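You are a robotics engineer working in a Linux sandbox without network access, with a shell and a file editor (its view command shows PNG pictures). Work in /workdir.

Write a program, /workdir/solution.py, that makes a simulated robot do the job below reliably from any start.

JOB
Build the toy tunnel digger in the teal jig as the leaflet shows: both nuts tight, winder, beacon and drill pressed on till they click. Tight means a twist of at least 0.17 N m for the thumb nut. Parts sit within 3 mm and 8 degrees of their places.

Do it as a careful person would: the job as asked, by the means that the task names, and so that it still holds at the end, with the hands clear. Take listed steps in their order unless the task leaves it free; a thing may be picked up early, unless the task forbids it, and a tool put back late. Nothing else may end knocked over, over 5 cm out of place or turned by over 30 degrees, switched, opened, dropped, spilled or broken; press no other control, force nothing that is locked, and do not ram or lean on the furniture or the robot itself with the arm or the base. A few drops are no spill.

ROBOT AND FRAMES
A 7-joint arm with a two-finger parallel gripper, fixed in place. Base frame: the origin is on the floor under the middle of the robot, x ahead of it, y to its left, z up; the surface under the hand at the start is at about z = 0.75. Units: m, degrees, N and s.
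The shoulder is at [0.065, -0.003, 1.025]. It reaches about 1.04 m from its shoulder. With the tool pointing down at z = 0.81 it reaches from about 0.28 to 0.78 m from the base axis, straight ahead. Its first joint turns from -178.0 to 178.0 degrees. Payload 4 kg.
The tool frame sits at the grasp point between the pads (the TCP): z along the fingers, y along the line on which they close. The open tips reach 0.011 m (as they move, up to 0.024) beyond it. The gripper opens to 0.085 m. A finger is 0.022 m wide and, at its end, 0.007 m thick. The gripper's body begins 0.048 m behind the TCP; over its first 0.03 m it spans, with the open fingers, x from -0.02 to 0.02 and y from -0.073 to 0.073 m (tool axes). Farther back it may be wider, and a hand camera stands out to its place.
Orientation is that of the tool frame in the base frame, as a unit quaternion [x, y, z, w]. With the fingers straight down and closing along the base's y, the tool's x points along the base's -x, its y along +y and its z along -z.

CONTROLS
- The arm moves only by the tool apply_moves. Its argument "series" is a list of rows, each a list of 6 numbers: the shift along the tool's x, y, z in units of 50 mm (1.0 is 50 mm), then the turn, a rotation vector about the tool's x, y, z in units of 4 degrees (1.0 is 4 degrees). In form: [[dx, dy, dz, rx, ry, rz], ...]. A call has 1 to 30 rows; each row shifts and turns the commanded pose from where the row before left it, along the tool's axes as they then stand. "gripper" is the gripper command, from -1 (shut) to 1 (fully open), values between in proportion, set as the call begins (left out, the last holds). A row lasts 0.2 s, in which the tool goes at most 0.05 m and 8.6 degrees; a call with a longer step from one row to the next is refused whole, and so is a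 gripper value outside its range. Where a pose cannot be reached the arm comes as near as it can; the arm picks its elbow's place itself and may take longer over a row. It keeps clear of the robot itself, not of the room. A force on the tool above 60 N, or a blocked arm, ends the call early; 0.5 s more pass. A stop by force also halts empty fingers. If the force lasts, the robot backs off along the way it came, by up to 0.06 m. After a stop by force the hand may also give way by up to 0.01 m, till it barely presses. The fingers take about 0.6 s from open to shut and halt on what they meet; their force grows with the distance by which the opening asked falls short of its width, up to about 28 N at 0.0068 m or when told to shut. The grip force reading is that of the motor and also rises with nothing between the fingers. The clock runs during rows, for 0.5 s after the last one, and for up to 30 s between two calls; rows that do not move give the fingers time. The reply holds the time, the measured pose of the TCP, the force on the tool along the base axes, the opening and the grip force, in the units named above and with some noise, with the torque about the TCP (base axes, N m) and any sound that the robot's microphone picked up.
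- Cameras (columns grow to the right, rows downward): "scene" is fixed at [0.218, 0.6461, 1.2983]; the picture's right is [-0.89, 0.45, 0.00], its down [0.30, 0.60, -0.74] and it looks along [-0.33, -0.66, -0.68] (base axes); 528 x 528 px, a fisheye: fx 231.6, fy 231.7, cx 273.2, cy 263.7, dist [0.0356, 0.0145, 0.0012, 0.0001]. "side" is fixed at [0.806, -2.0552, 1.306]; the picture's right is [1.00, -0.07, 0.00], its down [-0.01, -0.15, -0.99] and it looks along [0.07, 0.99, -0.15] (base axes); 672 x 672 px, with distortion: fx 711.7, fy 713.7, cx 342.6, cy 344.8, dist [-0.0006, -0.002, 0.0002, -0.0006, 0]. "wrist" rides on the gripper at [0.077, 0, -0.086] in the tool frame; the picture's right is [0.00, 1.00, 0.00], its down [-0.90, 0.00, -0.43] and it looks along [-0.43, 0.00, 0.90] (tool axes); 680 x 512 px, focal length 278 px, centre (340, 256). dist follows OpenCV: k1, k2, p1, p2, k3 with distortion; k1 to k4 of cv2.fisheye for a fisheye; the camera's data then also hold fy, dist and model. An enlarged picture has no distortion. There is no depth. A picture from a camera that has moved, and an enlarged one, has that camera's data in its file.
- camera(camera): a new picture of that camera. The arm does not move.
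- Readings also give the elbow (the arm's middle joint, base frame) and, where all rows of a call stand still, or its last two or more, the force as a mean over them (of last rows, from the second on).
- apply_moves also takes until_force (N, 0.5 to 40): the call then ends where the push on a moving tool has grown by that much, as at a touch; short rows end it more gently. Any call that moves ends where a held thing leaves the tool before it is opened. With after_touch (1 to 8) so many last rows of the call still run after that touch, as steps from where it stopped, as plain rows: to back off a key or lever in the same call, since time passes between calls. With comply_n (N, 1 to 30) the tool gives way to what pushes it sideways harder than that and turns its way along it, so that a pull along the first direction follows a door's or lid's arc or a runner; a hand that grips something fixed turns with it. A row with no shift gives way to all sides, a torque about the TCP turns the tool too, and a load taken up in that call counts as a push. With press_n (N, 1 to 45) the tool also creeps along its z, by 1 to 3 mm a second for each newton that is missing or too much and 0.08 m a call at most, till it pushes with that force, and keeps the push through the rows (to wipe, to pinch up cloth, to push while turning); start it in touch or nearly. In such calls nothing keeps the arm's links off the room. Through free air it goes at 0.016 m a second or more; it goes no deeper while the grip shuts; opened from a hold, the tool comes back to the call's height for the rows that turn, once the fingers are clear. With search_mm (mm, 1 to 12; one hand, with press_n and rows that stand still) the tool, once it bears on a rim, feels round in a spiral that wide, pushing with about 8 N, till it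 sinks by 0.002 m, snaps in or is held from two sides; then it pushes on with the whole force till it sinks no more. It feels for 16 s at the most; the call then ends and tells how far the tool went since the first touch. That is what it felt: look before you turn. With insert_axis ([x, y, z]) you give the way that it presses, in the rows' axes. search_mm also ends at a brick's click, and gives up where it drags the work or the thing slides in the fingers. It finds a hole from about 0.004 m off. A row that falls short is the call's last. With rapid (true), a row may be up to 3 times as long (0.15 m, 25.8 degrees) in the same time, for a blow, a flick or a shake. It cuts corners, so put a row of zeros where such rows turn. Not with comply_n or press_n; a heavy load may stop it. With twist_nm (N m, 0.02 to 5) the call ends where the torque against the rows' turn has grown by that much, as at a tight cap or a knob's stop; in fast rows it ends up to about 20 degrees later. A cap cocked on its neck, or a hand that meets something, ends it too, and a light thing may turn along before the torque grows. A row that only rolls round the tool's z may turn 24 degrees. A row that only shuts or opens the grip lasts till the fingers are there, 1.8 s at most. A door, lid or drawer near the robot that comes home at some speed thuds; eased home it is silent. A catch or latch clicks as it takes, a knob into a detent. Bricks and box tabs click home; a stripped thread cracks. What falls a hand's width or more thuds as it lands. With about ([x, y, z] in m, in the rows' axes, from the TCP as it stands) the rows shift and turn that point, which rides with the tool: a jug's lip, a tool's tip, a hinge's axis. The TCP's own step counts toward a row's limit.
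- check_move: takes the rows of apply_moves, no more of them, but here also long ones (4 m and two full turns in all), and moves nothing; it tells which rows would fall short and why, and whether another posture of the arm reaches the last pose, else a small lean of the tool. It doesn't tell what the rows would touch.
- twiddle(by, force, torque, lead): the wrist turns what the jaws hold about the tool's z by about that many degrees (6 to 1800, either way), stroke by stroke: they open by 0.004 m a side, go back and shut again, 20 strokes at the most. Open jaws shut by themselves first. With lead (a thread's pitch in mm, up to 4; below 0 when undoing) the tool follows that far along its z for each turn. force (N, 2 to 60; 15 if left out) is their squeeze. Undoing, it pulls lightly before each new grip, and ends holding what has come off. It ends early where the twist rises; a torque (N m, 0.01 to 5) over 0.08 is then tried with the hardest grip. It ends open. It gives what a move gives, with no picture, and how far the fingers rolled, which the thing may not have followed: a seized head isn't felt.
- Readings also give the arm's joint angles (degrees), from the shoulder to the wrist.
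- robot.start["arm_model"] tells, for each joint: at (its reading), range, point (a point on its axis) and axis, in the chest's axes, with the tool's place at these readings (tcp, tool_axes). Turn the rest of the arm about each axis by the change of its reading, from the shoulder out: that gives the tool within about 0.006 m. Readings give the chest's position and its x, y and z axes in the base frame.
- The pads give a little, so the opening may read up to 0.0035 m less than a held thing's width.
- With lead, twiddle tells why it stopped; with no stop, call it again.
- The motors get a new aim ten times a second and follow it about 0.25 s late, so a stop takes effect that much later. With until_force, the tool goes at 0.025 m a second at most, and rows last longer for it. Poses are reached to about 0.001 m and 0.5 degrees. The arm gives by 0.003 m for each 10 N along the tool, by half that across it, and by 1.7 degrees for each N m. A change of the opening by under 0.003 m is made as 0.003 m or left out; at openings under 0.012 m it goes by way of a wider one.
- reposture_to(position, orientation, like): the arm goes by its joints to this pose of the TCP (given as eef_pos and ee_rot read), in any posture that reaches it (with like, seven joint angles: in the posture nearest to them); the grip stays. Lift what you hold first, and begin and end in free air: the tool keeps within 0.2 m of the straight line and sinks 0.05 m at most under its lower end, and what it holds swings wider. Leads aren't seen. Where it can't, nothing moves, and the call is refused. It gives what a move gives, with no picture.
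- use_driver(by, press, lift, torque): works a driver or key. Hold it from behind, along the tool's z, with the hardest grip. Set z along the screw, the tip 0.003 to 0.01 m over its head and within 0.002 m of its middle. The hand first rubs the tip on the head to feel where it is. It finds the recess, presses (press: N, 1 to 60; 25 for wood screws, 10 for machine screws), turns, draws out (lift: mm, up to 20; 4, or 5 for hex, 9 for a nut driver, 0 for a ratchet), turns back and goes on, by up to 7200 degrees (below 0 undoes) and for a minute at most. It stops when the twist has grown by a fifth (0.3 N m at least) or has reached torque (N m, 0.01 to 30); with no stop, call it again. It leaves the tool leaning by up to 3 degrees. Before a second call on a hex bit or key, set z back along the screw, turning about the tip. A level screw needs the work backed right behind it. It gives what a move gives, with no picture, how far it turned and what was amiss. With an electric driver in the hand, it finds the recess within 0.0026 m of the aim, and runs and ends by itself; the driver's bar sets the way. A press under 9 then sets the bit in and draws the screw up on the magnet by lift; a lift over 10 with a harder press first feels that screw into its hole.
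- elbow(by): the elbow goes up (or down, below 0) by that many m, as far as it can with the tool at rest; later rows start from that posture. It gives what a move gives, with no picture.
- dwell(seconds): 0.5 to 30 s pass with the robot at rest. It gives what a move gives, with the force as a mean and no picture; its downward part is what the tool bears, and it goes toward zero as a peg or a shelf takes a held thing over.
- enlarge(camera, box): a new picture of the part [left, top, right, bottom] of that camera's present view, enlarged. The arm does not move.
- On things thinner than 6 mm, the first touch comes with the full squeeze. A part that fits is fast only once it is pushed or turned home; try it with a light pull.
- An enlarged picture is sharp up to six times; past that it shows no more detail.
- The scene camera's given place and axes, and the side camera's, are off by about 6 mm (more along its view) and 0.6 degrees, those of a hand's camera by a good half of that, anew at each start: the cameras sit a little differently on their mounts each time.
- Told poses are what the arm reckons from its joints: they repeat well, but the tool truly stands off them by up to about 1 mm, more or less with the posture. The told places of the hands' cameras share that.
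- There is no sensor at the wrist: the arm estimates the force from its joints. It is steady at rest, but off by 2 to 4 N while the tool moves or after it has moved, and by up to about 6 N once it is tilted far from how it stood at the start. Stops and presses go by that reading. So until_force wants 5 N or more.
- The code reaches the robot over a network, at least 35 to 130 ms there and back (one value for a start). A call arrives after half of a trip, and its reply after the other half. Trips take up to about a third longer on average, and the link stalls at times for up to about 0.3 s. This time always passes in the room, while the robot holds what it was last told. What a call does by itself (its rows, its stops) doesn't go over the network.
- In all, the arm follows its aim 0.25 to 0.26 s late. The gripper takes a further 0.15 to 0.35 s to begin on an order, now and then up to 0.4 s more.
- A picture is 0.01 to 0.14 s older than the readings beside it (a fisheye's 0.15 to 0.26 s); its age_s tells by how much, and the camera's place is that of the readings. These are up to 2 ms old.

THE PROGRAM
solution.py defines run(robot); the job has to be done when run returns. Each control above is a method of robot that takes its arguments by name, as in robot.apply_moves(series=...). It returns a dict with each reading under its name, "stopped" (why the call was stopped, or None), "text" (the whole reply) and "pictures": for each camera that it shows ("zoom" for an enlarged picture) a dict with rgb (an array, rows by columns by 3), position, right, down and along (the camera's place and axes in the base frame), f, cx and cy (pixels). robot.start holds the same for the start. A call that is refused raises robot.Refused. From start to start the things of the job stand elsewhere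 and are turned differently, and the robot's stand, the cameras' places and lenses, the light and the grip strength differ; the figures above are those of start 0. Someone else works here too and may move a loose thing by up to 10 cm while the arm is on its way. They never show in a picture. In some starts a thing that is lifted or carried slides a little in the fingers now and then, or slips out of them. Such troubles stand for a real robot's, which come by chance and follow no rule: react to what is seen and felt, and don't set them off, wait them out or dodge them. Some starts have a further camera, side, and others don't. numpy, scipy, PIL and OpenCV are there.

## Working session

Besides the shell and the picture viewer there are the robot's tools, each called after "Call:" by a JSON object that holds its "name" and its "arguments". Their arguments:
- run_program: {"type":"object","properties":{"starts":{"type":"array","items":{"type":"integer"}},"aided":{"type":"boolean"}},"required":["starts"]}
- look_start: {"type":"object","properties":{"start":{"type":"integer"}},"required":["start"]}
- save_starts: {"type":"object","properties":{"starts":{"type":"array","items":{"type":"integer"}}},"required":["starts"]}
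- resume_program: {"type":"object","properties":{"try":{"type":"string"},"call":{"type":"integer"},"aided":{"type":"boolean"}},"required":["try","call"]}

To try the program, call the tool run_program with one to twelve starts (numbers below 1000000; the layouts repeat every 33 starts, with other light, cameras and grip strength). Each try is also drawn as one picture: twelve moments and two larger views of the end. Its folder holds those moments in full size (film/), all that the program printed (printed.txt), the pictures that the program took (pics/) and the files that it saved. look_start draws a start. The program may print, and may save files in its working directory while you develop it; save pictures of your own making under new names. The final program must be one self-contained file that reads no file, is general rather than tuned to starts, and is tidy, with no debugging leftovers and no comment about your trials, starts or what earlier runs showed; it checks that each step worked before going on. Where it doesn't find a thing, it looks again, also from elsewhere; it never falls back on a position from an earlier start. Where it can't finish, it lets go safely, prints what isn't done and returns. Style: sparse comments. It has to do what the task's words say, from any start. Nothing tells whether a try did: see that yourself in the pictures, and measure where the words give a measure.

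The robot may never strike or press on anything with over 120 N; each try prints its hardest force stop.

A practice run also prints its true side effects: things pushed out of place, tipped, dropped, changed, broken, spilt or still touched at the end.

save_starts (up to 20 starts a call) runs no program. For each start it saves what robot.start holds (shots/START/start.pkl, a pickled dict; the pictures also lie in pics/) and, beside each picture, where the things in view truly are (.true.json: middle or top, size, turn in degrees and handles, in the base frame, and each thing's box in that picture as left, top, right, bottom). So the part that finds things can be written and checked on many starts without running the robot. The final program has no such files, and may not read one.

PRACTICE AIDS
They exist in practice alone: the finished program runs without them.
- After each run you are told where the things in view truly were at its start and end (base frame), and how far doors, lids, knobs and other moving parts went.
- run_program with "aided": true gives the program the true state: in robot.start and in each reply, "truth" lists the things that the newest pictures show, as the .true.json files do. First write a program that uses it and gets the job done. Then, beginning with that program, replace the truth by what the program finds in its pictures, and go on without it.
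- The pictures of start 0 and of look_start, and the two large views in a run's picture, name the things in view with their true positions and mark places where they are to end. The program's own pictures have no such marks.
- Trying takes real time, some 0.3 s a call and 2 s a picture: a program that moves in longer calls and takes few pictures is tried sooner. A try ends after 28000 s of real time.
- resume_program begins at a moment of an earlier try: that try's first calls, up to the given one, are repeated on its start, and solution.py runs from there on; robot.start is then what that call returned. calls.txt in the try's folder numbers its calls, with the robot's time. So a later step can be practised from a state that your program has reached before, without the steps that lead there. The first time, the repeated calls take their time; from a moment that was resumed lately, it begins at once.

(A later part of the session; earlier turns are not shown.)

```bash
cd /workdir/dev; wc -l s*.py tail.py; cat mk.sh; cat s1_geo.py s2_models.py
```

```text
  210 s1_geo.py
  114 s2_models.py
  292 s3_vision.py
  162 s4_arm.py
  106 s5_kinds.py
  103 s6_plan.py
  260 s7_bench.py
  178 s8_job.py
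   56 tail.py
 1481 total
#!/bin/bash
# mk.sh UNTIL [RESUME]
cd /workdir/dev; (cat s[1-8]_*.py tail.py; echo "UNTIL=${1:-17}"; echo "RESUME='${2}'"; cat extra.py 2>/dev/null) > ../solution.py; python -m py_compile ../solution.py
"""Builds the toy tunnel digger in the teal jig.

Every part is a set of convex solids. These are fitted to the edges in wrist camera pictures to find a part on the bench,
in the fingers or on the toy, and they also serve to plan grasps that touch nothing else.
Jig frame: x along the jig toward the drill, y away from the robot, z up from the bench.
"""
import collections
import functools
import itertools

import cv2
import numpy as np
from scipy.spatial import ConvexHull
from scipy.spatial.transform import Rotation

MM = 0.001
BENCH = 0.75
EX, EY, EZ = np.eye(3)


# ---------------------------------------------------------------- geometry

def unit(v):
    return v / np.maximum(np.linalg.norm(v, axis=-1, keepdims=True), 1e-12)


def wrap(deg, period=360.0):
    return (deg + period / 2) % period - period / 2


def rot(axis, deg):
    return Rotation.from_rotvec(np.asarray(axis, float) * deg, degrees=True).as_matrix()


def rotvec(R):
    return Rotation.from_matrix(R).as_rotvec(degrees=True)


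def pose(p=(0, 0, 0), R=None):
    T = np.eye(4)
    T[:3, 3] = p
    if R is not None:
        T[:3, :3] = R
    return T


def flat(x, y, z, yaw=0.0):
    return pose((x, y, z), rot(EZ, yaw))


def inv(T):
    return pose(-T[:3, :3].T @ T[:3, 3], T[:3, :3].T)


def apply(T, pts):
    return np.asarray(pts) @ T[:3, :3].T + T[:3, 3]


def shifted(T, d):
    return pose(T[:3, 3] + d, T[:3, :3])


def yaw_of(T):
    return np.degrees(np.arctan2(T[1, 0], T[0, 0]))


def angle(a, b):
    return np.degrees(np.arccos(np.clip(unit(a) @ unit(b), -1, 1)))


def gap(A, B):
    return np.linalg.norm(A[:3, 3] - B[:3, 3]), np.linalg.norm(rotvec(A[:3, :3].T @ B[:3, :3]))


def turn_onto(a, b):
    return rot(unit(np.cross(a, b)), angle(a, b))


# ---------------------------------------------------------------- shapes (given in mm)

def box(x, y, z, bevel=0.0):
    corners = np.array(list(itertools.product(x, y, z)), float)
    if not bevel:
        return corners
    inward = np.sign(corners.mean(0) - corners) * bevel
    return np.vstack([corners + inward * (1 - e) for e in np.eye(3)])


def along(axis, pts):
    return np.roll(pts, (axis + 1) % 3, axis=1)


def lathe(profile, at=(0, 0), axis=2, n=24):
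    a = np.arange(n) * 2 * np.pi / n
    return along(axis, np.vstack([np.c_[at[0] + r * np.cos(a), at[1] + r * np.sin(a), np.full(n, h)] for r, h in profile]))


def rod(r, span, at=(0, 0), axis=2, tip=0.0, n=24):
    top = [(r, span[1] - tip), (r - tip, span[1])] if tip else [(r, span[1])]
    return lathe([(r, span[0])] + top, at, axis, n)


def prism(outline, span, axis):
    return along(axis, np.array([(a, b, h) for h in span for a, b in outline], float))


def mirrored(solids, axis):
    return solids + [pts * (1 - 2 * np.eye(3)[axis]) for pts in solids]


def paint(colour, *solids):
    return [(colour, pts) for pts in solids]


def ring(r, h, at=(0, 0), axis=2, side=1, n=24):
    return lathe([(r, h)], at, axis, n), side * np.eye(3)[axis]


class Solid:
    def __init__(self, colour, pts):
        self.colour, self.pts = colour, pts * MM
        hull = ConvexHull(pts)
        eq = hull.equations
        face = np.argmax(np.abs(eq[:, None] - eq[None]).max(2) < 1e-5, axis=1)
        self.planes = eq[np.unique(face)] * [1, 1, 1, MM]
        self.triangles = self.pts[hull.simplices]
        self.edges = [(*np.delete(tri, k), eq[i, :3], eq[j, :3])
                      for i, tri in enumerate(hull.simplices) for k, j in enumerate(hull.neighbors[i]) if face[i] < face[j]]


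class Shape:
    """Convex solids, with points spread along their edges, along marks drawn on them and over their skin."""

    def __init__(self, solids, marks=(), pitch=1.2, skin=2.5):
        self.solids = [Solid(c, p) for c, p in solids]
        self.corners = np.vstack([s.pts for s in self.solids])
        self.lo, self.hi = self.corners.min(0), self.corners.max(0)
        self.middle, self.radius = (self.lo + self.hi) / 2, np.linalg.norm(self.hi - self.lo) / 2
        self.planes = np.vstack([s.planes for s in self.solids])
        self.first = np.cumsum([0] + [len(s.planes) for s in self.solids[:-1]])
        self.spread_edges(marks, pitch * MM)
        self.spread_skin(skin * MM)
        pts = np.vstack([[s.pts.mean(0) for s in self.solids], self.corners, self.edge])
        self.probes = pts[np.unique(np.round(pts / (1.6 * pitch * MM)), axis=0, return_index=True)[1]]

    def spread_edges(self, marks, step):
        rows = [(s.pts[i], s.pts[j], n1, n2, n1 @ n2 < 0.55) for s in self.solids for i, j, n1, n2 in s.edges]
        rows += [(a * MM, b * MM, n, n, True) for pts, n in marks for a, b in zip(pts, np.roll(pts, 1, 0))]
        a, b, n1, n2, sharp = map(np.array, zip(*rows))
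        count = np.maximum(1, np.round(np.linalg.norm(b - a, axis=1) / step)).astype(int)
        k = np.repeat(np.arange(len(a)), count)
        edge = a[k] + (b - a)[k] * np.concatenate([(np.arange(c) + 0.5) / c for c in count])[:, None]
        keep = np.all([self.depth(edge + (0.15 * p[k] - 0.05 * q[k]) * MM) > 0 for p, q in ((n1, n2), (n2, n1))], 0)
        k = k[keep]
        self.edge, self.tangent, self.n1, self.n2, self.sharp = edge[keep], unit(b - a)[k], n1[k], n2[k], sharp[k]

    def spread_skin(self, step):
        rng = np.random.default_rng(0)
        pts, colours = [], []
        for s in self.solids:
            tri = s.triangles
            area = np.linalg.norm(np.cross(tri[:, 1] - tri[:, 0], tri[:, 2] - tri[:, 0]), axis=1) / 2
            n = int(area.sum() / step ** 2) + 4
            pts.append(np.einsum('nk,nkd->nd', rng.dirichlet([1, 1, 1], n), tri[rng.choice(len(tri), n, p=area / area.sum())]))
            colours += [s.colour] * n
        pts = np.vstack(pts)
        keep = rng.permutation(np.flatnonzero(self.depth(pts) > -0.1 * MM))
        self.skin, self.skin_colour = pts[keep], np.array(colours)[keep]

    def depth(self, pts):
        """Distance of points from the shape, never too large; below zero inside."""
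        return np.maximum.reduceat(pts @ self.planes[:, :3].T + self.planes[:, 3], self.first, axis=1).min(1)

    def bounds(self, T):
        middle, half = apply(T, self.middle), np.abs(T[:3, :3]) @ (self.hi - self.middle)
        return middle - half, middle + half

    def hides(self, pts, eye, grow=-0.15 * MM):
        out = np.zeros(len(pts), bool)
        near = np.linalg.norm(np.cross(self.middle - pts, unit(eye - pts)), axis=1) < self.radius + abs(grow)
        if near.any():
            height = pts[near] @ self.planes[:, :3].T + self.planes[:, 3] - grow
            slope = (eye - pts[near]) @ self.planes[:, :3].T
            slope[np.abs(slope) < 1e-12] = 1e-12
            t = -height / slope
            enter = np.maximum.reduceat(np.where(slope < 0, t, 0), self.first, axis=1)
            leave = np.minimum.reduceat(np.where(slope > 0, t, 1), self.first, axis=1)
            out[near] = (np.maximum(enter, 0) < np.minimum(leave, 1)).any(1)
        return out

    def facing_edges(self, eye):
        ray = eye - self.edge
        a, b = (ray * self.n1).sum(1) > 0, (ray * self.n2).sum(1) > 0
        return np.flatnonzero((a != b) | (a & b & self.sharp))


def clearance(shape, T, obstacles, most=0.02):
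    """The least distance of a shape from (shape, pose) pairs, up to most."""
    lo, hi = shape.bounds(T)
    for other, place in obstacles:
        a, b = other.bounds(place)
        if (a - hi).max() < most and (lo - b).max() < most:
            between = inv(T) @ place
            for solid, pts in ((shape, apply(between, other.probes)), (other, apply(inv(between), shape.probes))):
                pts = pts[((pts > solid.lo - most) & (pts < solid.hi + most)).all(1)]
                if len(pts):
                    most = min(most, solid.depth(pts).min())
            if most < 0:
                break
    return most


# ---------------------------------------------------------------- the hand, the jig and the parts

def finger_reach(width):
    return (np.sqrt(57.15 ** 2 - (width / MM / 2 - 5.5) ** 2) - 32.9) * MM


@functools.cache
def hand_at(mm):
    y, z = mm / 2, finger_reach(mm * MM) / MM
    finger = [box((-11, 11), (y, y + 7), (z - 38, z)),
              prism([(y + 7, z - 3), (y + 11, z - 8), (y + 15, z - 36), (y + 7, z - 36)], (-8, 8), 0),
              prism([(y + 5, z - 36), (y + 16, z - 36), (y + 33, z - 50), (y + 33, z - 62), (y / 3 + 46, -102), (20, -102)],
                    (-14, 14), 0),
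              prism([(y + 4, z - 42), (y + 10, z - 38), (y + 19, z - 44), (20, -86), (6, -86)], (-19.5, 19.5), 0)]
    body = [box((-20, 20), (-37, 37), (-80, -52)), rod(44, (-350, -76), n=12), box((-58, 0), (-18, 18), (-120, -76)),
            box((30, 102), (-16, 16), (-130, -94)), box((30, 76), (-47, 47), (-168, -130))]
    return Shape(paint('black', *mirrored(finger, 1), *body), pitch=3, skin=30)


def hand_shape(width):
    return hand_at(int(round(width / MM)))


def jig_shape():
    ends = prism([(10, 96), (36.9, 96), (40.2, 98.5), (40.2, 100), (10, 100)], (-19.9, 19.9), 1)
    sides = prism([(28.9, 10), (28.9, 33.7), (30.9, 37.2), (35.9, 37.2), (35.9, 10)], (-24.8, 24.8), 0)
    return Shape(paint('teal', box((-94.8, 94.8), (-23.9, 23.9), (10, 28.1)), *mirrored([ends], 0), *mirrored([sides], 1))
                 + paint('steel', box((-114.4, 114.4), (-54.2, 54.2), (0, 10))))


def leaflet_shape():
    return Shape(paint('white', prism([(0, 0), (150, 260), (240, 0)], (-210, 210), 0)), pitch=5, skin=20)


def chassis_shape():
    walls = [prism([(10.4, a), (29.5 - 1.3 * p, a), (29.5, a + p), (29.5, b - q), (29.5 - 1.3 * q, b), (10.4, b)], (25.1, 28), 1)
             for a, b, p, q in ((-95, -69.8, 0, 1.9), (-62.2, 62.2, 1.9, 1.9), (69.8, 95, 1.9, 0))]
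    walls += [box((-95, 95), (25.1, 28), (3, 10.4)), box((-52, -28), (16.8, 19.2), (3, 10.5))]
    body = [box((-95, 95), (-28, 28), (0, 3)), *mirrored([box((92.1, 95), (-25.1, 25.1), (3, 29.5))], 0)]
    body += [box(x, (-12, 12), (3, 10.5)) for x in ((-61.2, -58.8), (-21.2, -18.8))]
    for x in ((56.1, 59.1), (82.1, 85.1)):
        body.append(box(x, (-12, 12), (3, 33.6)))
        walls.append(prism([(4.5, 33.6), (4.5, 38.6), (6.5, 41.6), (12, 41.6), (12, 33.6)], x, 0))
    studs = ((-82, 69), (0, 69), (33, 35.8))
    return Shape(paint('black', *body, *mirrored(walls, 1), *[rod(5.5, (3, 19.6), (x, 0), n=16) for x, _ in studs])
                 + paint('steel', *[rod(3, (19.6, top), (x, 0), tip=1.3, n=16) for x, top in studs]))


def axle_shape():
    wheel = lathe([(25.8, 31.1), (26.9, 32.6), (26.9, 42), (25.8, 43.5)], axis=1, n=32)
    return Shape(paint('black', *mirrored([wheel], 1)) + paint('steel', rod(3, (-31.1, 31.1), axis=1, n=16)))


def motor_shape():
    return Shape(paint('white', box((-18, 18), (-16, 16), (0, 44.7), 1.5)) + paint('steel', rod(2.5, (44.7, 65), tip=1, n=16)),
                 [ring(10.6, 16 * side, (24.3, 0), 1, side) for side in (-1, 1)])


def gear_shape(colour, teeth, r, hub):
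    half = [(r - 2.8, -2.4), (r, -0.6), (r, 0.6), (r - 2.8, 2.4)]
    pair = prism(half + [(-a, b) for a, b in half], (0, 6), 2)
    return Shape(paint(colour, *[pair @ rot(EZ, 360 * k / teeth) for k in range(teeth // 2)], rod(hub, (6, 22))), [ring(3.5, 22)])


def shaft_shape():
    return Shape(paint('green', rod(11, (-44, -34), axis=0), rod(7, (-26, -5), axis=0), rod(10, (25, 28.5), axis=0),
                       rod(7, (28.5, 44), axis=0, tip=1.2)) + paint('steel', rod(4, (-34, 25), axis=0, n=16)))


def rest_shape():
    posts = [box(x, y, z) for x in ((-32.4, -28.8), (3, 6.6)) for y, z in (((0, 12), (7.5, 18)), ((4.3, 12), (18, 26.5)))]
    return Shape(paint('wood', box((-45, 14), (-20, 20), (0, 7.5)), *mirrored(posts, 1)))


def shell_shape():
    side = [box((-95, 95), (6.4, 28), (0, 12)), box((42.8, 69.2), (13.2, 17.6), (25.4, 31.2)),
            rod(4, (25.4, 40), (19, 18.5), tip=1.2)]
    return Shape(paint('yellow', box((-95, 95), (-28, 28), (12, 25.4)), box((-95, -92), (-6.4, 6.4), (0, 12)), *mirrored(side, 1),
                       *[box(x, (-17.6, 17.6), (25.4, 31.2)) for x in ((38.4, 42.8), (69.2, 73.6))]),
                 [ring(r, 25.4, (x, 0)) for x, r in ((-82, 3.8), (-40, 4.55), (0, 3.8))])


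def winder_shape():
    half = [(15.7, 5), (22.8, 14.9), (30.2, 14.9), (32.5, 12.2)]
    wing = prism(half + [(a, -b) for a, b in half], (-2.4, 2.4), 1)
    return Shape(paint('steel', rod(9, (0, 3.5)), rod(7, (3.5, 15.7)), wing))


def seat_shape():
    return Shape(paint('red', box((-12, 12), (-12, 12), (0, 14.2), 0.9), box((-12, -6), (-12, 12), (0, 30.2), 0.9)))


def cab_shape():
    side = [box((19.3, 22), (-22, 19.3), (0, 15.8)), box((16.3, 22), (16.3, 22), (15.8, 37.1))]
    return Shape(paint('orange', box((-22, 22), (-22, 22), (37.1, 41.7), 0.5), rod(3, (41.7, 48), tip=1, n=16),
                       *[p @ rot(EZ, 90 * k) for p in side for k in range(4)]))


def pipe_shape():
    return Shape(paint('grey', rod(8.5, (0, 3)), rod(7, (3, 46))), [ring(4.55, 46)])


def nut_shape():
    return Shape(paint('yellow', rod(12.4, (0, 14))), [ring(3.25, 14)])


def beacon_shape():
    return Shape(paint('blue', lathe([(9, 0), (9, 14), (7, 18), (3, 20)])))


def drill_shape():
    return Shape(paint('brown', lathe([(40.5, 0), (2.5, 97.7)], axis=0, n=6) @ rot(EX, 30)))
```

```bash
cd /workdir/dev; cat s3_vision.py s4_arm.py
```

```text
# ---------------------------------------------------------------- pictures

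TOLD_MOUNT = pose((0.0769, 0, -0.0865), np.array([[0, -0.90277, -0.43013], [1, 0, 0], [0, -0.43013, 0.90277]]))
# hue, its tolerance, least saturation
HUES = {'teal': (183, 22, 0.22), 'blue': (218, 22, 0.3), 'green': (128, 30, 0.3), 'yellow': (47, 13, 0.5),
        'orange': (22, 13, 0.5), 'red': (3, 14, 0.35), 'brown': (10, 40, 0.12), 'wood': (35, 15, 0.3)}
PLAIN = ('white', 'grey', 'steel')


def nudge(T, d, about):
    """T shifted by d[:3] and turned by d[3:] (radians) about a point."""
    R = Rotation.from_rotvec(d[3:]).as_matrix()
    return pose(about + R @ (T[:3, 3] - about) + d[:3], R @ T[:3, :3])


def some(k, most):
    return k[np.linspace(0, len(k) - 1, min(most, len(k))).astype(int)]


def ramp(x, a, b):
    return np.clip((x - a) / (b - a), 0, 1)


class View:
    """A wrist camera picture with the tool's pose; the lens sits at eye.mount in the tool frame."""

    def __init__(self, picture, eye, width):
        axes = np.array([picture['right'], picture['down'], picture['along']], float).T
        self.tool = pose(picture['position'], Rotation.from_matrix(axes).as_matrix()) @ inv(TOLD_MOUNT)
        self.eye, self.width = eye, width
        self.f, self.centre = picture['f'], np.array([picture['cx'], picture['cy']]) - 0.5
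        self.rgb = np.asarray(picture['rgb'], np.float32)
        self.size = np.array(self.rgb.shape[1::-1])
        self.cache = {}

    @property
    def cam(self):
        return self.tool @ self.eye.mount

    def project(self, pts):
        q = apply(inv(self.cam), pts)
        return self.centre + self.f * q[..., :2] / np.maximum(q[..., 2:], 1e-3)

    def inside(self, px, border=3):
        return ((px >= border) & (px <= self.size - 1 - border)).all(-1)

    def scale(self, point):
        """Pixels per metre at a point."""
        return self.f / max(apply(inv(self.cam), point)[2], 0.03)

    def on_level(self, px, z):
        ray = np.concatenate([(px - self.centre) / self.f, np.ones_like(px[..., :1])], -1) @ self.cam[:3, :3].T
        return self.cam[:3, 3] + ray * (z - self.cam[2, 3]) / np.minimum(ray[..., 2:], -1e-3)

    def sample(self, image, px):
        at = np.rint(px).astype(int)
        return image[np.clip(at[..., 1], 0, self.size[1] - 1), np.clip(at[..., 0], 0, self.size[0] - 1)] * self.inside(px, 0)

    def kept(self, key, make):
        if key not in self.cache:
            self.cache[key] = make()
        return self.cache[key]

    def smooth(self, sigma):
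        return self.kept(sigma, lambda: cv2.GaussianBlur(self.rgb, (0, 0), sigma))

    def grain(self):
        return self.kept('grain', lambda: np.median(np.abs(self.rgb - self.smooth(1.0))[::3, ::3]) + 0.25)

    def colour(self, name):
        """How well each pixel suits a colour, from 0 to 1."""
        def make():
            h, s, v = cv2.split(cv2.cvtColor(self.smooth(1.4) / self.eye.white, cv2.COLOR_RGB2HSV))
            v = v / np.percentile(v[::8, ::8], 85)
            if name in HUES:
                hue, wide, least = HUES[name]
                suits = ramp(np.abs(wrap(h - hue)), wide * 1.3, wide * 0.8) * ramp(s, least * 0.7, least * 1.1)
                if name == 'brown':
                    return suits * ramp(v, 0.75, 0.6) * ramp(s, 0.7, 0.55)
                return suits * ramp(s * v, 0.04, 0.08)
            low, high = {'black': (-1, 0.45), 'grey': (0.15, 0.9), 'white': (0.35, 9), 'steel': (0.05, 9)}[name]
            return ramp(s * v, 0.3, 0.15) * ramp(v, low, low + 0.1) * ramp(v, high + 0.1, high - 0.1)
        return self.kept(name, make)

    def lines(self):
        """Thin edges; each pixel holds the cosine and sine of twice the edge's angle, weighted by its clearness."""
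        def make():
            img = self.smooth(1.3)
            gx, gy, wx, wy = [cv2.Sobel(i, -1, *d, scale=0.125) for i in (img, self.smooth(4.0)) for d in ((1, 0), (0, 1))]
            thin = cv2.Canny(np.int16(gx * 64), np.int16(gy * 64), 8, 8, L2gradient=True) > 0
            xx, yy, xy, wide, light = [cv2.transform(g, np.ones((1, 3))) for g in (gx * gx, gy * gy, gx * gy, wx * gx + wy * gy, img)]
            floor = (0.6 * self.grain() + 0.3 + 0.006 * light) ** 4
            power = xx + yy + 1e-6
            return np.dstack([xx - yy, 2 * xy]) * (thin * ramp(wide / power, 0.8, 0.55) * power / (power ** 2 + floor))[..., None]
        return self.kept('lines', make)

    def directions(self, blur):
        """The thin edges spread by blur pixels, as complex numbers of length up to 1."""
        blur = 2.0 ** (np.round(2 * np.log2(max(blur, 1.2))) / 2)

        def make():
            field = (cv2.GaussianBlur(self.lines(), (0, 0), blur) * float(2.5 * blur)).view(np.complex64)[..., 0]
            return field / np.maximum(np.abs(field), 1)
        return self.kept(('directions', blur), make)

    def showing(self, shape, T, local, others):
        """Which of the shape's own points lie in the picture with nothing in front of them."""
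        pts, lens = apply(T, local), self.cam[:3, 3]
        k = np.flatnonzero(self.inside(self.project(pts)))
        for solid, place, grow in [(shape, T, -0.15), (hand_shape(self.width), self.tool, 0.5), *[(*o, 0.3) for o in others]]:
            back = inv(place)
            k = k[~solid.hides(apply(back, pts[k]), apply(back, lens), grow * MM)]
        return k

    def edges(self, shape, T, others=(), most=2500):
        """Points on the shape's edges that should show, with their places and normals in the picture."""
        k = shape.facing_edges(apply(inv(T), self.cam[:3, 3]))
        k = some(k[self.inside(self.project(apply(T, shape.edge[k])))], most)
        k = k[self.showing(shape, T, shape.edge[k], others)]
        pts = apply(T, shape.edge[k])
        px = self.project(pts)
        run = unit(self.project(pts + 1e-4 * shape.tangent[k] @ T[:3, :3].T) - px)
        return pts, px, np.c_[-run[:, 1], run[:, 0]]

    def offsets(self, px, normal, reach):
        """How far along each normal the clearest nearby edge lies, in pixels, and how clear it is (0 to 1)."""
        step = max(1.0, reach / 8)
        s = np.arange(-int(reach / step) - 2, int(reach / step) + 3) * step
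        img = self.smooth(0.7 * 2.0 ** np.round(np.log2(step)))
        run = np.c_[normal[:, 1], -normal[:, 0]]
        lines = [(px + run * t * step)[:, None] + normal[:, None] * s[:, None] for t in (-2, -1, 0, 1, 2)]
        strip = np.mean([cv2.remap(img, line.astype(np.float32), None, cv2.INTER_LINEAR, borderMode=cv2.BORDER_REPLICATE)
                         for line in lines], 0)
        rise = np.linalg.norm(strip[:, 2:] - strip[:, :-2], axis=2) / 2
        floor = 1.5 * self.grain() / step + 0.5 + 0.015 * strip[:, 2:-2].mean(2)
        mid = rise[:, 1:-1]
        clear = mid ** 2 / (mid ** 2 + floor ** 2) * (mid >= rise[:, 2:]) * (mid >= rise[:, :-2])
        i = np.argmax(clear * mid ** 0.3 * np.exp(-(s[2:-2] / reach) ** 2), axis=1)
        rows = np.arange(len(px))
        a, b, c = rise[rows, i], rise[rows, i + 1], rise[rows, i + 2]
        return s[i + 2] + step * np.clip((a - c) / (2 * np.minimum(a - 2 * b + c, -1e-6)), -0.5, 0.5), clear[rows, i]

    def measure(self, shape, T, reach, others=()):
        """Edge points, the direction in which each is measured, its miss in metres and its weight."""
        pts, px, normal = self.edges(shape, T, others)
        if len(pts) < 3:
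            return pts[:0], pts[:0], np.zeros(0), np.zeros(0)
        scale = self.scale(pts.mean(0))
        reach = max(reach * scale, 2.0)
        miss, clear = self.offsets(px, normal, reach)
        q = apply(inv(self.cam), pts)
        way = np.c_[normal, -(normal * q[:, :2]).sum(1) / q[:, 2]] @ self.cam[:3, :3].T
        trust = min(1, 200 / len(pts)) / 6 / max(0.12 * MM, reach / scale / 5) ** 2
        return pts, way, miss * q[:, 2] / self.f, trust * clear * np.clip(1 - (miss / reach) ** 2, 0, 1) ** 2

    def scan(self, shape, T, shifts, blur, others=(), most=200):
        """How well edges and colours agree with the shape under each shift, and how many edge points show."""
        pts, px, normal = self.edges(shape, T, others, most)
        skin = self.showing(shape, T, shape.skin[:min(most, 600)], others)
        if len(pts) < 8 or len(skin) < 2:
            return np.zeros(len(shifts)), 0
        middle = pts.mean(0)
        moved = (self.project(middle + shifts) - self.project(middle))[:, None]
        field = self.sample(self.directions(blur * self.scale(middle)), px + moved)
        edges = (field * (normal[:, 0] - 1j * normal[:, 1]) ** 2).real.mean(1)
        spots, names = self.project(apply(T, shape.skin[skin])), shape.skin_colour[skin]
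        colours = sum(self.sample(self.colour(name), spots[names == name] + moved).sum(1) for name in set(names)) / len(skin)
        return np.maximum(edges, 0) * (0.15 + 0.85 * colours), len(pts)


def fit(views, shape, T, slack, others=(), axes=np.eye(3), reaches=(2.5, 1.5, 1, 0.6, 0.4), about=None, prior=None):
    """The pose at which the shape's edges lie best on the pictures'; slack (mm, degrees, along axes) ties it to the prior."""
    prior = T if prior is None else prior
    about = apply(prior, shape.middle) if about is None else about
    pivot = apply(inv(prior), about)
    spread = np.kron(np.eye(2), axes) * np.r_[np.array(slack[:3]) * MM, np.radians(slack[3:])].clip(1e-6)
    tie = np.linalg.inv(spread @ spread.T)
    for reach in reaches:
        centre = apply(T, pivot)
        H, b = tie.copy(), -tie @ np.r_[centre - about, np.radians(rotvec(T[:3, :3] @ prior[:3, :3].T))]
        for view in views:
            pts, way, miss, weight = view.measure(shape, T, reach * MM, others)
            J = np.c_[way, np.cross(pts - centre, way)]
            H += J.T @ (J * weight[:, None])
            b += J.T @ (weight * miss)
        T = nudge(T, np.linalg.solve(H, b), centre)
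    return T


def agreement(views, shape, T, others=()):
    """How well the pictures show the shape at this pose (0 to 1), and on how many edge points that rests."""
    scores, counts = zip(*[view.scan(shape, T, np.zeros((1, 3)), 0.3 * MM, others, 2500) for view in views])
    return float(np.ravel(scores) @ counts) / max(sum(counts), 1), max(counts)


def grid(half, step, axes=(EX, EY)):
    ticks = np.arange(-round(half / step), round(half / step) + 1) * step
    return np.array(list(itertools.product(ticks, repeat=len(axes)))) @ np.array(axes)


def best_of(views, shape, poses, shifts, blur, others=(), keep=1):
    """The best few of the poses, each under its best shift."""
    found = []
    for T in poses:
        scores, counts = zip(*[view.scan(shape, T, shifts, blur, others) for view in views])
        total = np.array(counts) @ np.array(scores) / (sum(counts) + 15)
        found.append((total.max(), shifted(T, shifts[total.argmax()])))
    return sorted(found, key=lambda f: -f[0])[:keep]


def turned(shape, T, angles, axis=EZ):
    return [nudge(T, np.r_[0, 0, 0, np.radians(a) * axis], apply(T, shape.middle)) for a in angles]


def covered(view, things):
    """A mask of the pixels that the hand and the given (shape, pose) pairs take up."""
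    mask = np.zeros(view.size[::-1], np.uint8)
    for shape, T in [(hand_shape(view.width), view.tool), *things]:
        for solid in shape.solids:
            pts = apply(T, solid.pts)
            if apply(inv(view.cam), pts)[:, 2].min() > 0.01:
                cv2.fillConvexPoly(mask, cv2.convexHull(np.rint(view.project(pts)).astype(np.int32)), 1)
    return cv2.dilate(mask, np.ones((7, 7))) > 0


def likely_spots(views, shape, area, height, known, most):
    """Places over an area (frame, corners) where the pictures show the shape's colour and nothing known accounts for it."""
    (frame, lo, hi), cell, colour = area, 0.003, shape.solids[0].colour
    x, y = np.meshgrid(np.arange(lo[0], hi[0], cell), np.arange(lo[1], hi[1], cell))
    pts = apply(frame, np.dstack([x, y, np.full_like(x, height)]))
    total, seen = np.zeros((*x.shape, 3), np.float32), np.zeros(x.shape)
    for view in views:
        px = view.project(pts)
        below = apply(inv(frame), view.on_level(px, frame[2, 3]))[..., :2]
        sign = (view.colour(colour) * ~covered(view, known))[..., None] * [1, 0, 0]
        if colour in PLAIN:
            sign = sign[..., :1] * np.dstack([np.linalg.norm(view.lines(), axis=2), view.lines()]) * 4
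        fair = ((below > lo) & (below < hi)).all(2)
        total += np.dstack([view.sample(cv2.blur(layer, (5, 5)), px) * fair for layer in cv2.split(sign)])
        seen += view.inside(px)
    heap = cv2.GaussianBlur(total / np.maximum(seen, 1)[..., None], (0, 0), 0.35 * shape.radius / cell)
    heap = heap[..., 0] - 0.7 * np.hypot(heap[..., 1], heap[..., 2])
    peaks = (heap >= cv2.dilate(heap, np.ones((int(0.8 * shape.radius / cell) + 2,) * 2))) & (heap > 0.012)
    return pts[peaks][np.argsort(-heap[peaks])[:most]]


def bench_edge(views, frame, outward, span, known, far=0.8):
    """How far from the frame's origin the light bench top ends in a direction."""
    distances, run = np.arange(0.1, far, 0.002), np.cross(EZ, outward)
    pts = distances[:, None, None] * outward + np.linspace(*span, 80)[:, None] * run
    steps = []
    for view in views:
        inner, outer = [view.project(apply(frame, pts + d * outward)) for d in (-0.004, 0.004)]
        free = view.smooth(1.0).mean(2) * ~covered(view, known)
        a, b = view.sample(free, inner), view.sample(free, outer)
        steps.append(np.ma.masked_where(a * b == 0, (a - b) / (a + b + 20)))
    steps = np.ma.hstack(steps)
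    drop = np.ma.median(steps, 1).filled(0) * (steps.count(1) > 25)
    clear = np.flatnonzero(drop > max(0.04, 0.5 * drop.max()))
    return distances[clear[0]] + 0.003 if len(clear) else far


def seeing(views, shape, T, most):
    """The views that show the most of a shape, in the finest detail."""
    pts = apply(T, shape.skin[:40])
    share = [v.inside(v.project(pts)).mean() ** 2 * v.scale(pts.mean(0)) ** 0.3 for v in views]
    return [views[k] for k in np.argsort(share)[::-1][:most] if share[k] > 0]


def calibrate(eye, stands, shape, T):
    """Fits the camera's mount and a fixed shape's pose to groups of views, each taken in one posture of the arm."""
    spread = np.r_[[20 * MM] * 2, 1.5 * MM, 1e-6, 1e-6, 0.1, [6 * MM] * 3, [0.01] * 3, ([0.4 * MM] * 3 + [0.001] * 3) * len(stands)]
    total = np.zeros(len(spread))
    total[2] = T[2, 3] - BENCH
    for reach in (8, 6, 4, 3, 2, 1.5, 1, 0.7, 0.5, 0.4):
        H, b = np.diag(spread ** -2.0), -total / spread ** 2
        for k, views in enumerate(stands):
            own = slice(12 + 6 * k, 18 + 6 * k)
            for view in views:
                lens, R = view.cam[:3, 3], view.tool[:3, :3]
                pts, way, miss, weight = view.measure(shape, nudge(T, total[own], lens), reach * MM)
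                J = np.zeros((len(pts), len(spread)))
                J[:, own] = np.c_[way, np.cross(pts - lens, way)]
                J[:, :12] = np.c_[way, np.cross(pts - T[:3, 3], way), -way @ R, -np.cross(pts - lens, way) @ R]
                H += J.T @ (J * weight[:, None])
                b += J.T @ (weight * miss)
        step = np.linalg.solve(H, b)
        total += step
        T, eye.mount = nudge(T, step[:6], T[:3, 3]), nudge(eye.mount, step[6:12], eye.mount[:3, 3])
    return T


# ---------------------------------------------------------------- the arm

SHOULDER = np.array([0.06, 0, 1.025])
UPPER_ARM, FOREARM, WRIST = 0.4208, 0.3143, 0.3095
FULL_REACH = 0.722
DOWN = np.diag([-1.0, 1, -1])
STILL = [0.0] * 6


def azimuth(p):
    return np.degrees(np.arctan2(p[1] - SHOULDER[1], p[0] - SHOULDER[0]))


def wrist_of(T):
    return T[..., :3, 3] - WRIST * T[..., :3, 2]


def posture(T):
    """The wrist's distance from the shoulder, its bend and its roll, with the elbow up."""
    w = wrist_of(T) - SHOULDER
    d = np.linalg.norm(w, axis=-1)
    rise = np.arcsin(w[..., 2] / d) + np.arccos(np.clip((UPPER_ARM ** 2 + d * d - FOREARM ** 2) / (2 * UPPER_ARM * d), -1, 1))
    upper = np.cos(rise)[..., None] * unit(w * [1, 1, 0]) + np.sin(rise)[..., None] * EZ
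    fore = np.einsum('...i,...ij->...j', w - UPPER_ARM * upper, T[..., :3, :3])
    return d, angle(fore, EZ), np.degrees(np.arctan2(fore[..., 1], fore[..., 0]))


def strain(T):
    """How awkward tool poses are for the arm; endless where it can't work in them."""
    d, bend, roll = posture(T)
    tilt = angle(T[..., :3, 2], -EZ)
    cost = tilt / 60 + np.abs(roll) / 400 + ramp(np.abs(roll), 120, 158) + ramp(d, 0.68, FULL_REACH)
    return np.where((d > 0.28) & (d < FULL_REACH - 0.01) & (bend > 18) & (bend < 110) & (np.abs(roll) < 155) & (tilt < 62), cost, np.inf)


def within_reach(T):
    w = wrist_of(T) - SHOULDER
    r = np.hypot(*w[:2])
    return shifted(T, w * [1, 1, 0] * (np.clip(r, 0.24, np.sqrt(max(FULL_REACH ** 2 - w[2] ** 2, 0.06))) / r - 1))


def line(A, B, step=0.045, turn=8.0):
    d, a = gap(A, B)
    spin = rotvec(A[:3, :3].T @ B[:3, :3])
    return [pose(A[:3, 3] + (B[:3, 3] - A[:3, 3]) * s, A[:3, :3] @ rot(spin, s))
            for s in np.linspace(0, 1, int(max(d / step, a / turn)) + 2)[1:]]


def swing(corners, step, turn):
    """Poses along a polyline from its first pose to its last, turning the way round that the wrist allows."""
    ends = corners[0], corners[-1]
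    leans = [rotvec(turn_onto(-EZ, T[:3, 2])) for T in ends]
    yaws = [yaw_of(rot(lean, -1) @ T[:3, :3] @ DOWN) for lean, T in zip(leans, ends)]
    wanted = posture(ends[1])[2] - posture(ends[0])[2] + wrap(azimuth(wrist_of(ends[1])) - azimuth(wrist_of(ends[0])))
    spin = wanted + wrap(yaws[1] - yaws[0] - wanted)
    pts = np.array([T[:3, 3] for T in corners])
    run = np.r_[0, np.cumsum(np.linalg.norm(np.diff(pts, axis=0), axis=1) + 1e-9)]
    count = int(max(run[-1] / step, np.hypot(spin, np.linalg.norm(leans[1] - leans[0])) / turn)) + 2
    return [pose([np.interp(s * run[-1], run, c) for c in pts.T],
                 rot(leans[0] + (leans[1] - leans[0]) * s, 1) @ rot(EZ, yaws[0] + spin * s) @ DOWN) for s in np.linspace(0, 1, count)]


class Arm:
    """Moves in the base frame. The robot goes on from its commanded pose, so that pose is tracked as aim."""

    def __init__(self, robot):
        self.robot = robot
        self.mount, self.white = TOLD_MOUNT, np.full(3, 255, np.float32)
        self.sounds = []
        self.read(robot.start)
        self.aim = self.tool

    def read(self, reply):
        self.reply = reply
        self.tool = pose(reply['eef_pos'], Rotation.from_quat(reply['ee_rot']).as_matrix())
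        self.width, self.force = reply['gripper_width'], np.array(reply['wrist_force'])
        self.sounds += [row for row in reply.get('text', '').splitlines() if row.startswith('heard')]
        return reply

    def run(self, path, rest=0, **options):
        """Follows the poses; tells whether it got to the last."""
        rows, ends, T = [], [], self.aim
        for corner in path:
            for nxt in line(T, corner, 0.0499, 8.5):
                step = inv(T) @ nxt
                rows.append([*map(float, step[:3, 3] / 0.05), *map(float, rotvec(step[:3, :3]) / 4)])
                ends.append(T := nxt)
        rows, ends = rows + [STILL] * rest, ends + [T] * rest
        for first in range(0, len(rows), 30):
            reply = self.read(self.robot.apply_moves(series=rows[first:first + 30], **options))
            self.aim = ends[:first + 30][-1]
            d, a = gap(self.aim, self.tool)
            if reply['stopped'] or d > 0.006 or a > 3:
                self.aim = self.tool
                return False
        return True

    def glide(self, path):
        """Follows a path through free air, keeping the elbow up."""
        count = -(-len(path) // 16)
        for k in range(count):
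            if not self.run(path[k * len(path) // count:(k + 1) * len(path) // count], rest=2 * (k == count - 1)):
                return False
            if abs(self.reply['joint angles'][2]) > 22:
                self.read(self.robot.elbow(by=0.15))
        return True

    def feel(self, end, step=0.002, force=6.0):
        """Moves straight on till something resists; tells whether nothing did."""
        return self.run(line(self.aim, end, step), rest=1, until_force=force)

    def steer(self, via, end, step=0.002):
        """Feels its way through via to end, taking out what the arm is off by sideways."""
        ahead, off = unit(end[:3, 3] - via[:3, 3]), np.zeros(3)
        for goal, gain in ((shifted(via, -2.5 * MM * ahead), 0.7), (via, 0.5)):
            if not self.feel(shifted(goal, off), 0.005):
                return False
            miss = goal[:3, 3] - self.tool[:3, 3]
            off += (gain if np.linalg.norm(miss) < 1.5 * MM else 1) * (miss - ahead * (miss @ ahead))
        return self.run(line(shifted(via, off), shifted(end, off), step), rest=1, until_force=6)

    def grope(self, way):
        """Feels round for a hole; if it finds none, it backs off."""
        reply = self.read(self.robot.apply_moves(series=[STILL] * 2, press_n=7, search_mm=3.5,
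                                                 insert_axis=[float(c) for c in way @ self.tool[:3, :3]]))
        log('  grope', extra(reply)[:70])  #D
        self.aim = self.tool
        if 'measured' not in str(reply['stopped']):
            self.run([shifted(self.aim, -0.01 * way)], rest=2)
            self.aim = self.tool

    def roll(self, by, step, **options):
        """Turns about the tool's z, clockwise from above; tells whether it went all the way."""
        count = int(abs(by) / step) + 1
        reply = self.read(self.robot.apply_moves(series=[[0, 0, 0, 0, 0, float(by / count / 4)]] * count, **options))
        self.aim = self.tool if reply['stopped'] else self.aim @ flat(0, 0, 0, by)
        return not reply['stopped']

    def open_to(self, width):
        self.run([], rest=1, gripper=float(np.clip(width / 0.0425 - 1, -1, 1)))

    def photo(self, points=None, margin=0.01):
        """A wrist picture, enlarged so that it just holds the points."""
        if points is None:
            return View(self.robot.camera(camera='wrist')['pictures']['wrist'], self, self.width)
        whole = self.robot.start['pictures']['wrist']
        size = np.array(whole['rgb'].shape[1::-1], float)
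        q = apply(inv(self.tool @ self.mount), points)
        depth = np.maximum(q[:, 2:], 0.03)
        px = [whole['cx'], whole['cy']] + whole['f'] * q[:, :2] / depth
        lo, hi = (px - whole['f'] * margin / depth).min(0).clip(0, size), (px + whole['f'] * margin / depth).max(0).clip(0, size)
        span = size * np.clip(((hi - lo) / size).max(), 1 / 6, 1)
        corner = np.clip((lo + hi - span) / 2, 0, size - span)
        reply = self.robot.enlarge(camera='wrist', box=[int(round(c)) for c in (*corner, *(corner + span))])
        return View(reply['pictures']['zoom'], self, self.width)

    def facing(self, point, distance, lean, spin=0.0, row=0.3):
        """The tool's pose that has a point in the clear part of the picture, leaning outward, the camera spun from the far side."""
        R = rot(EZ, azimuth(point)) @ rot(EY, -lean) @ rot(EZ, 180 + spin) @ DOWN
        return pose(point - R @ apply(self.mount, distance * unit(np.array([0, -row, 1]))), R)
```

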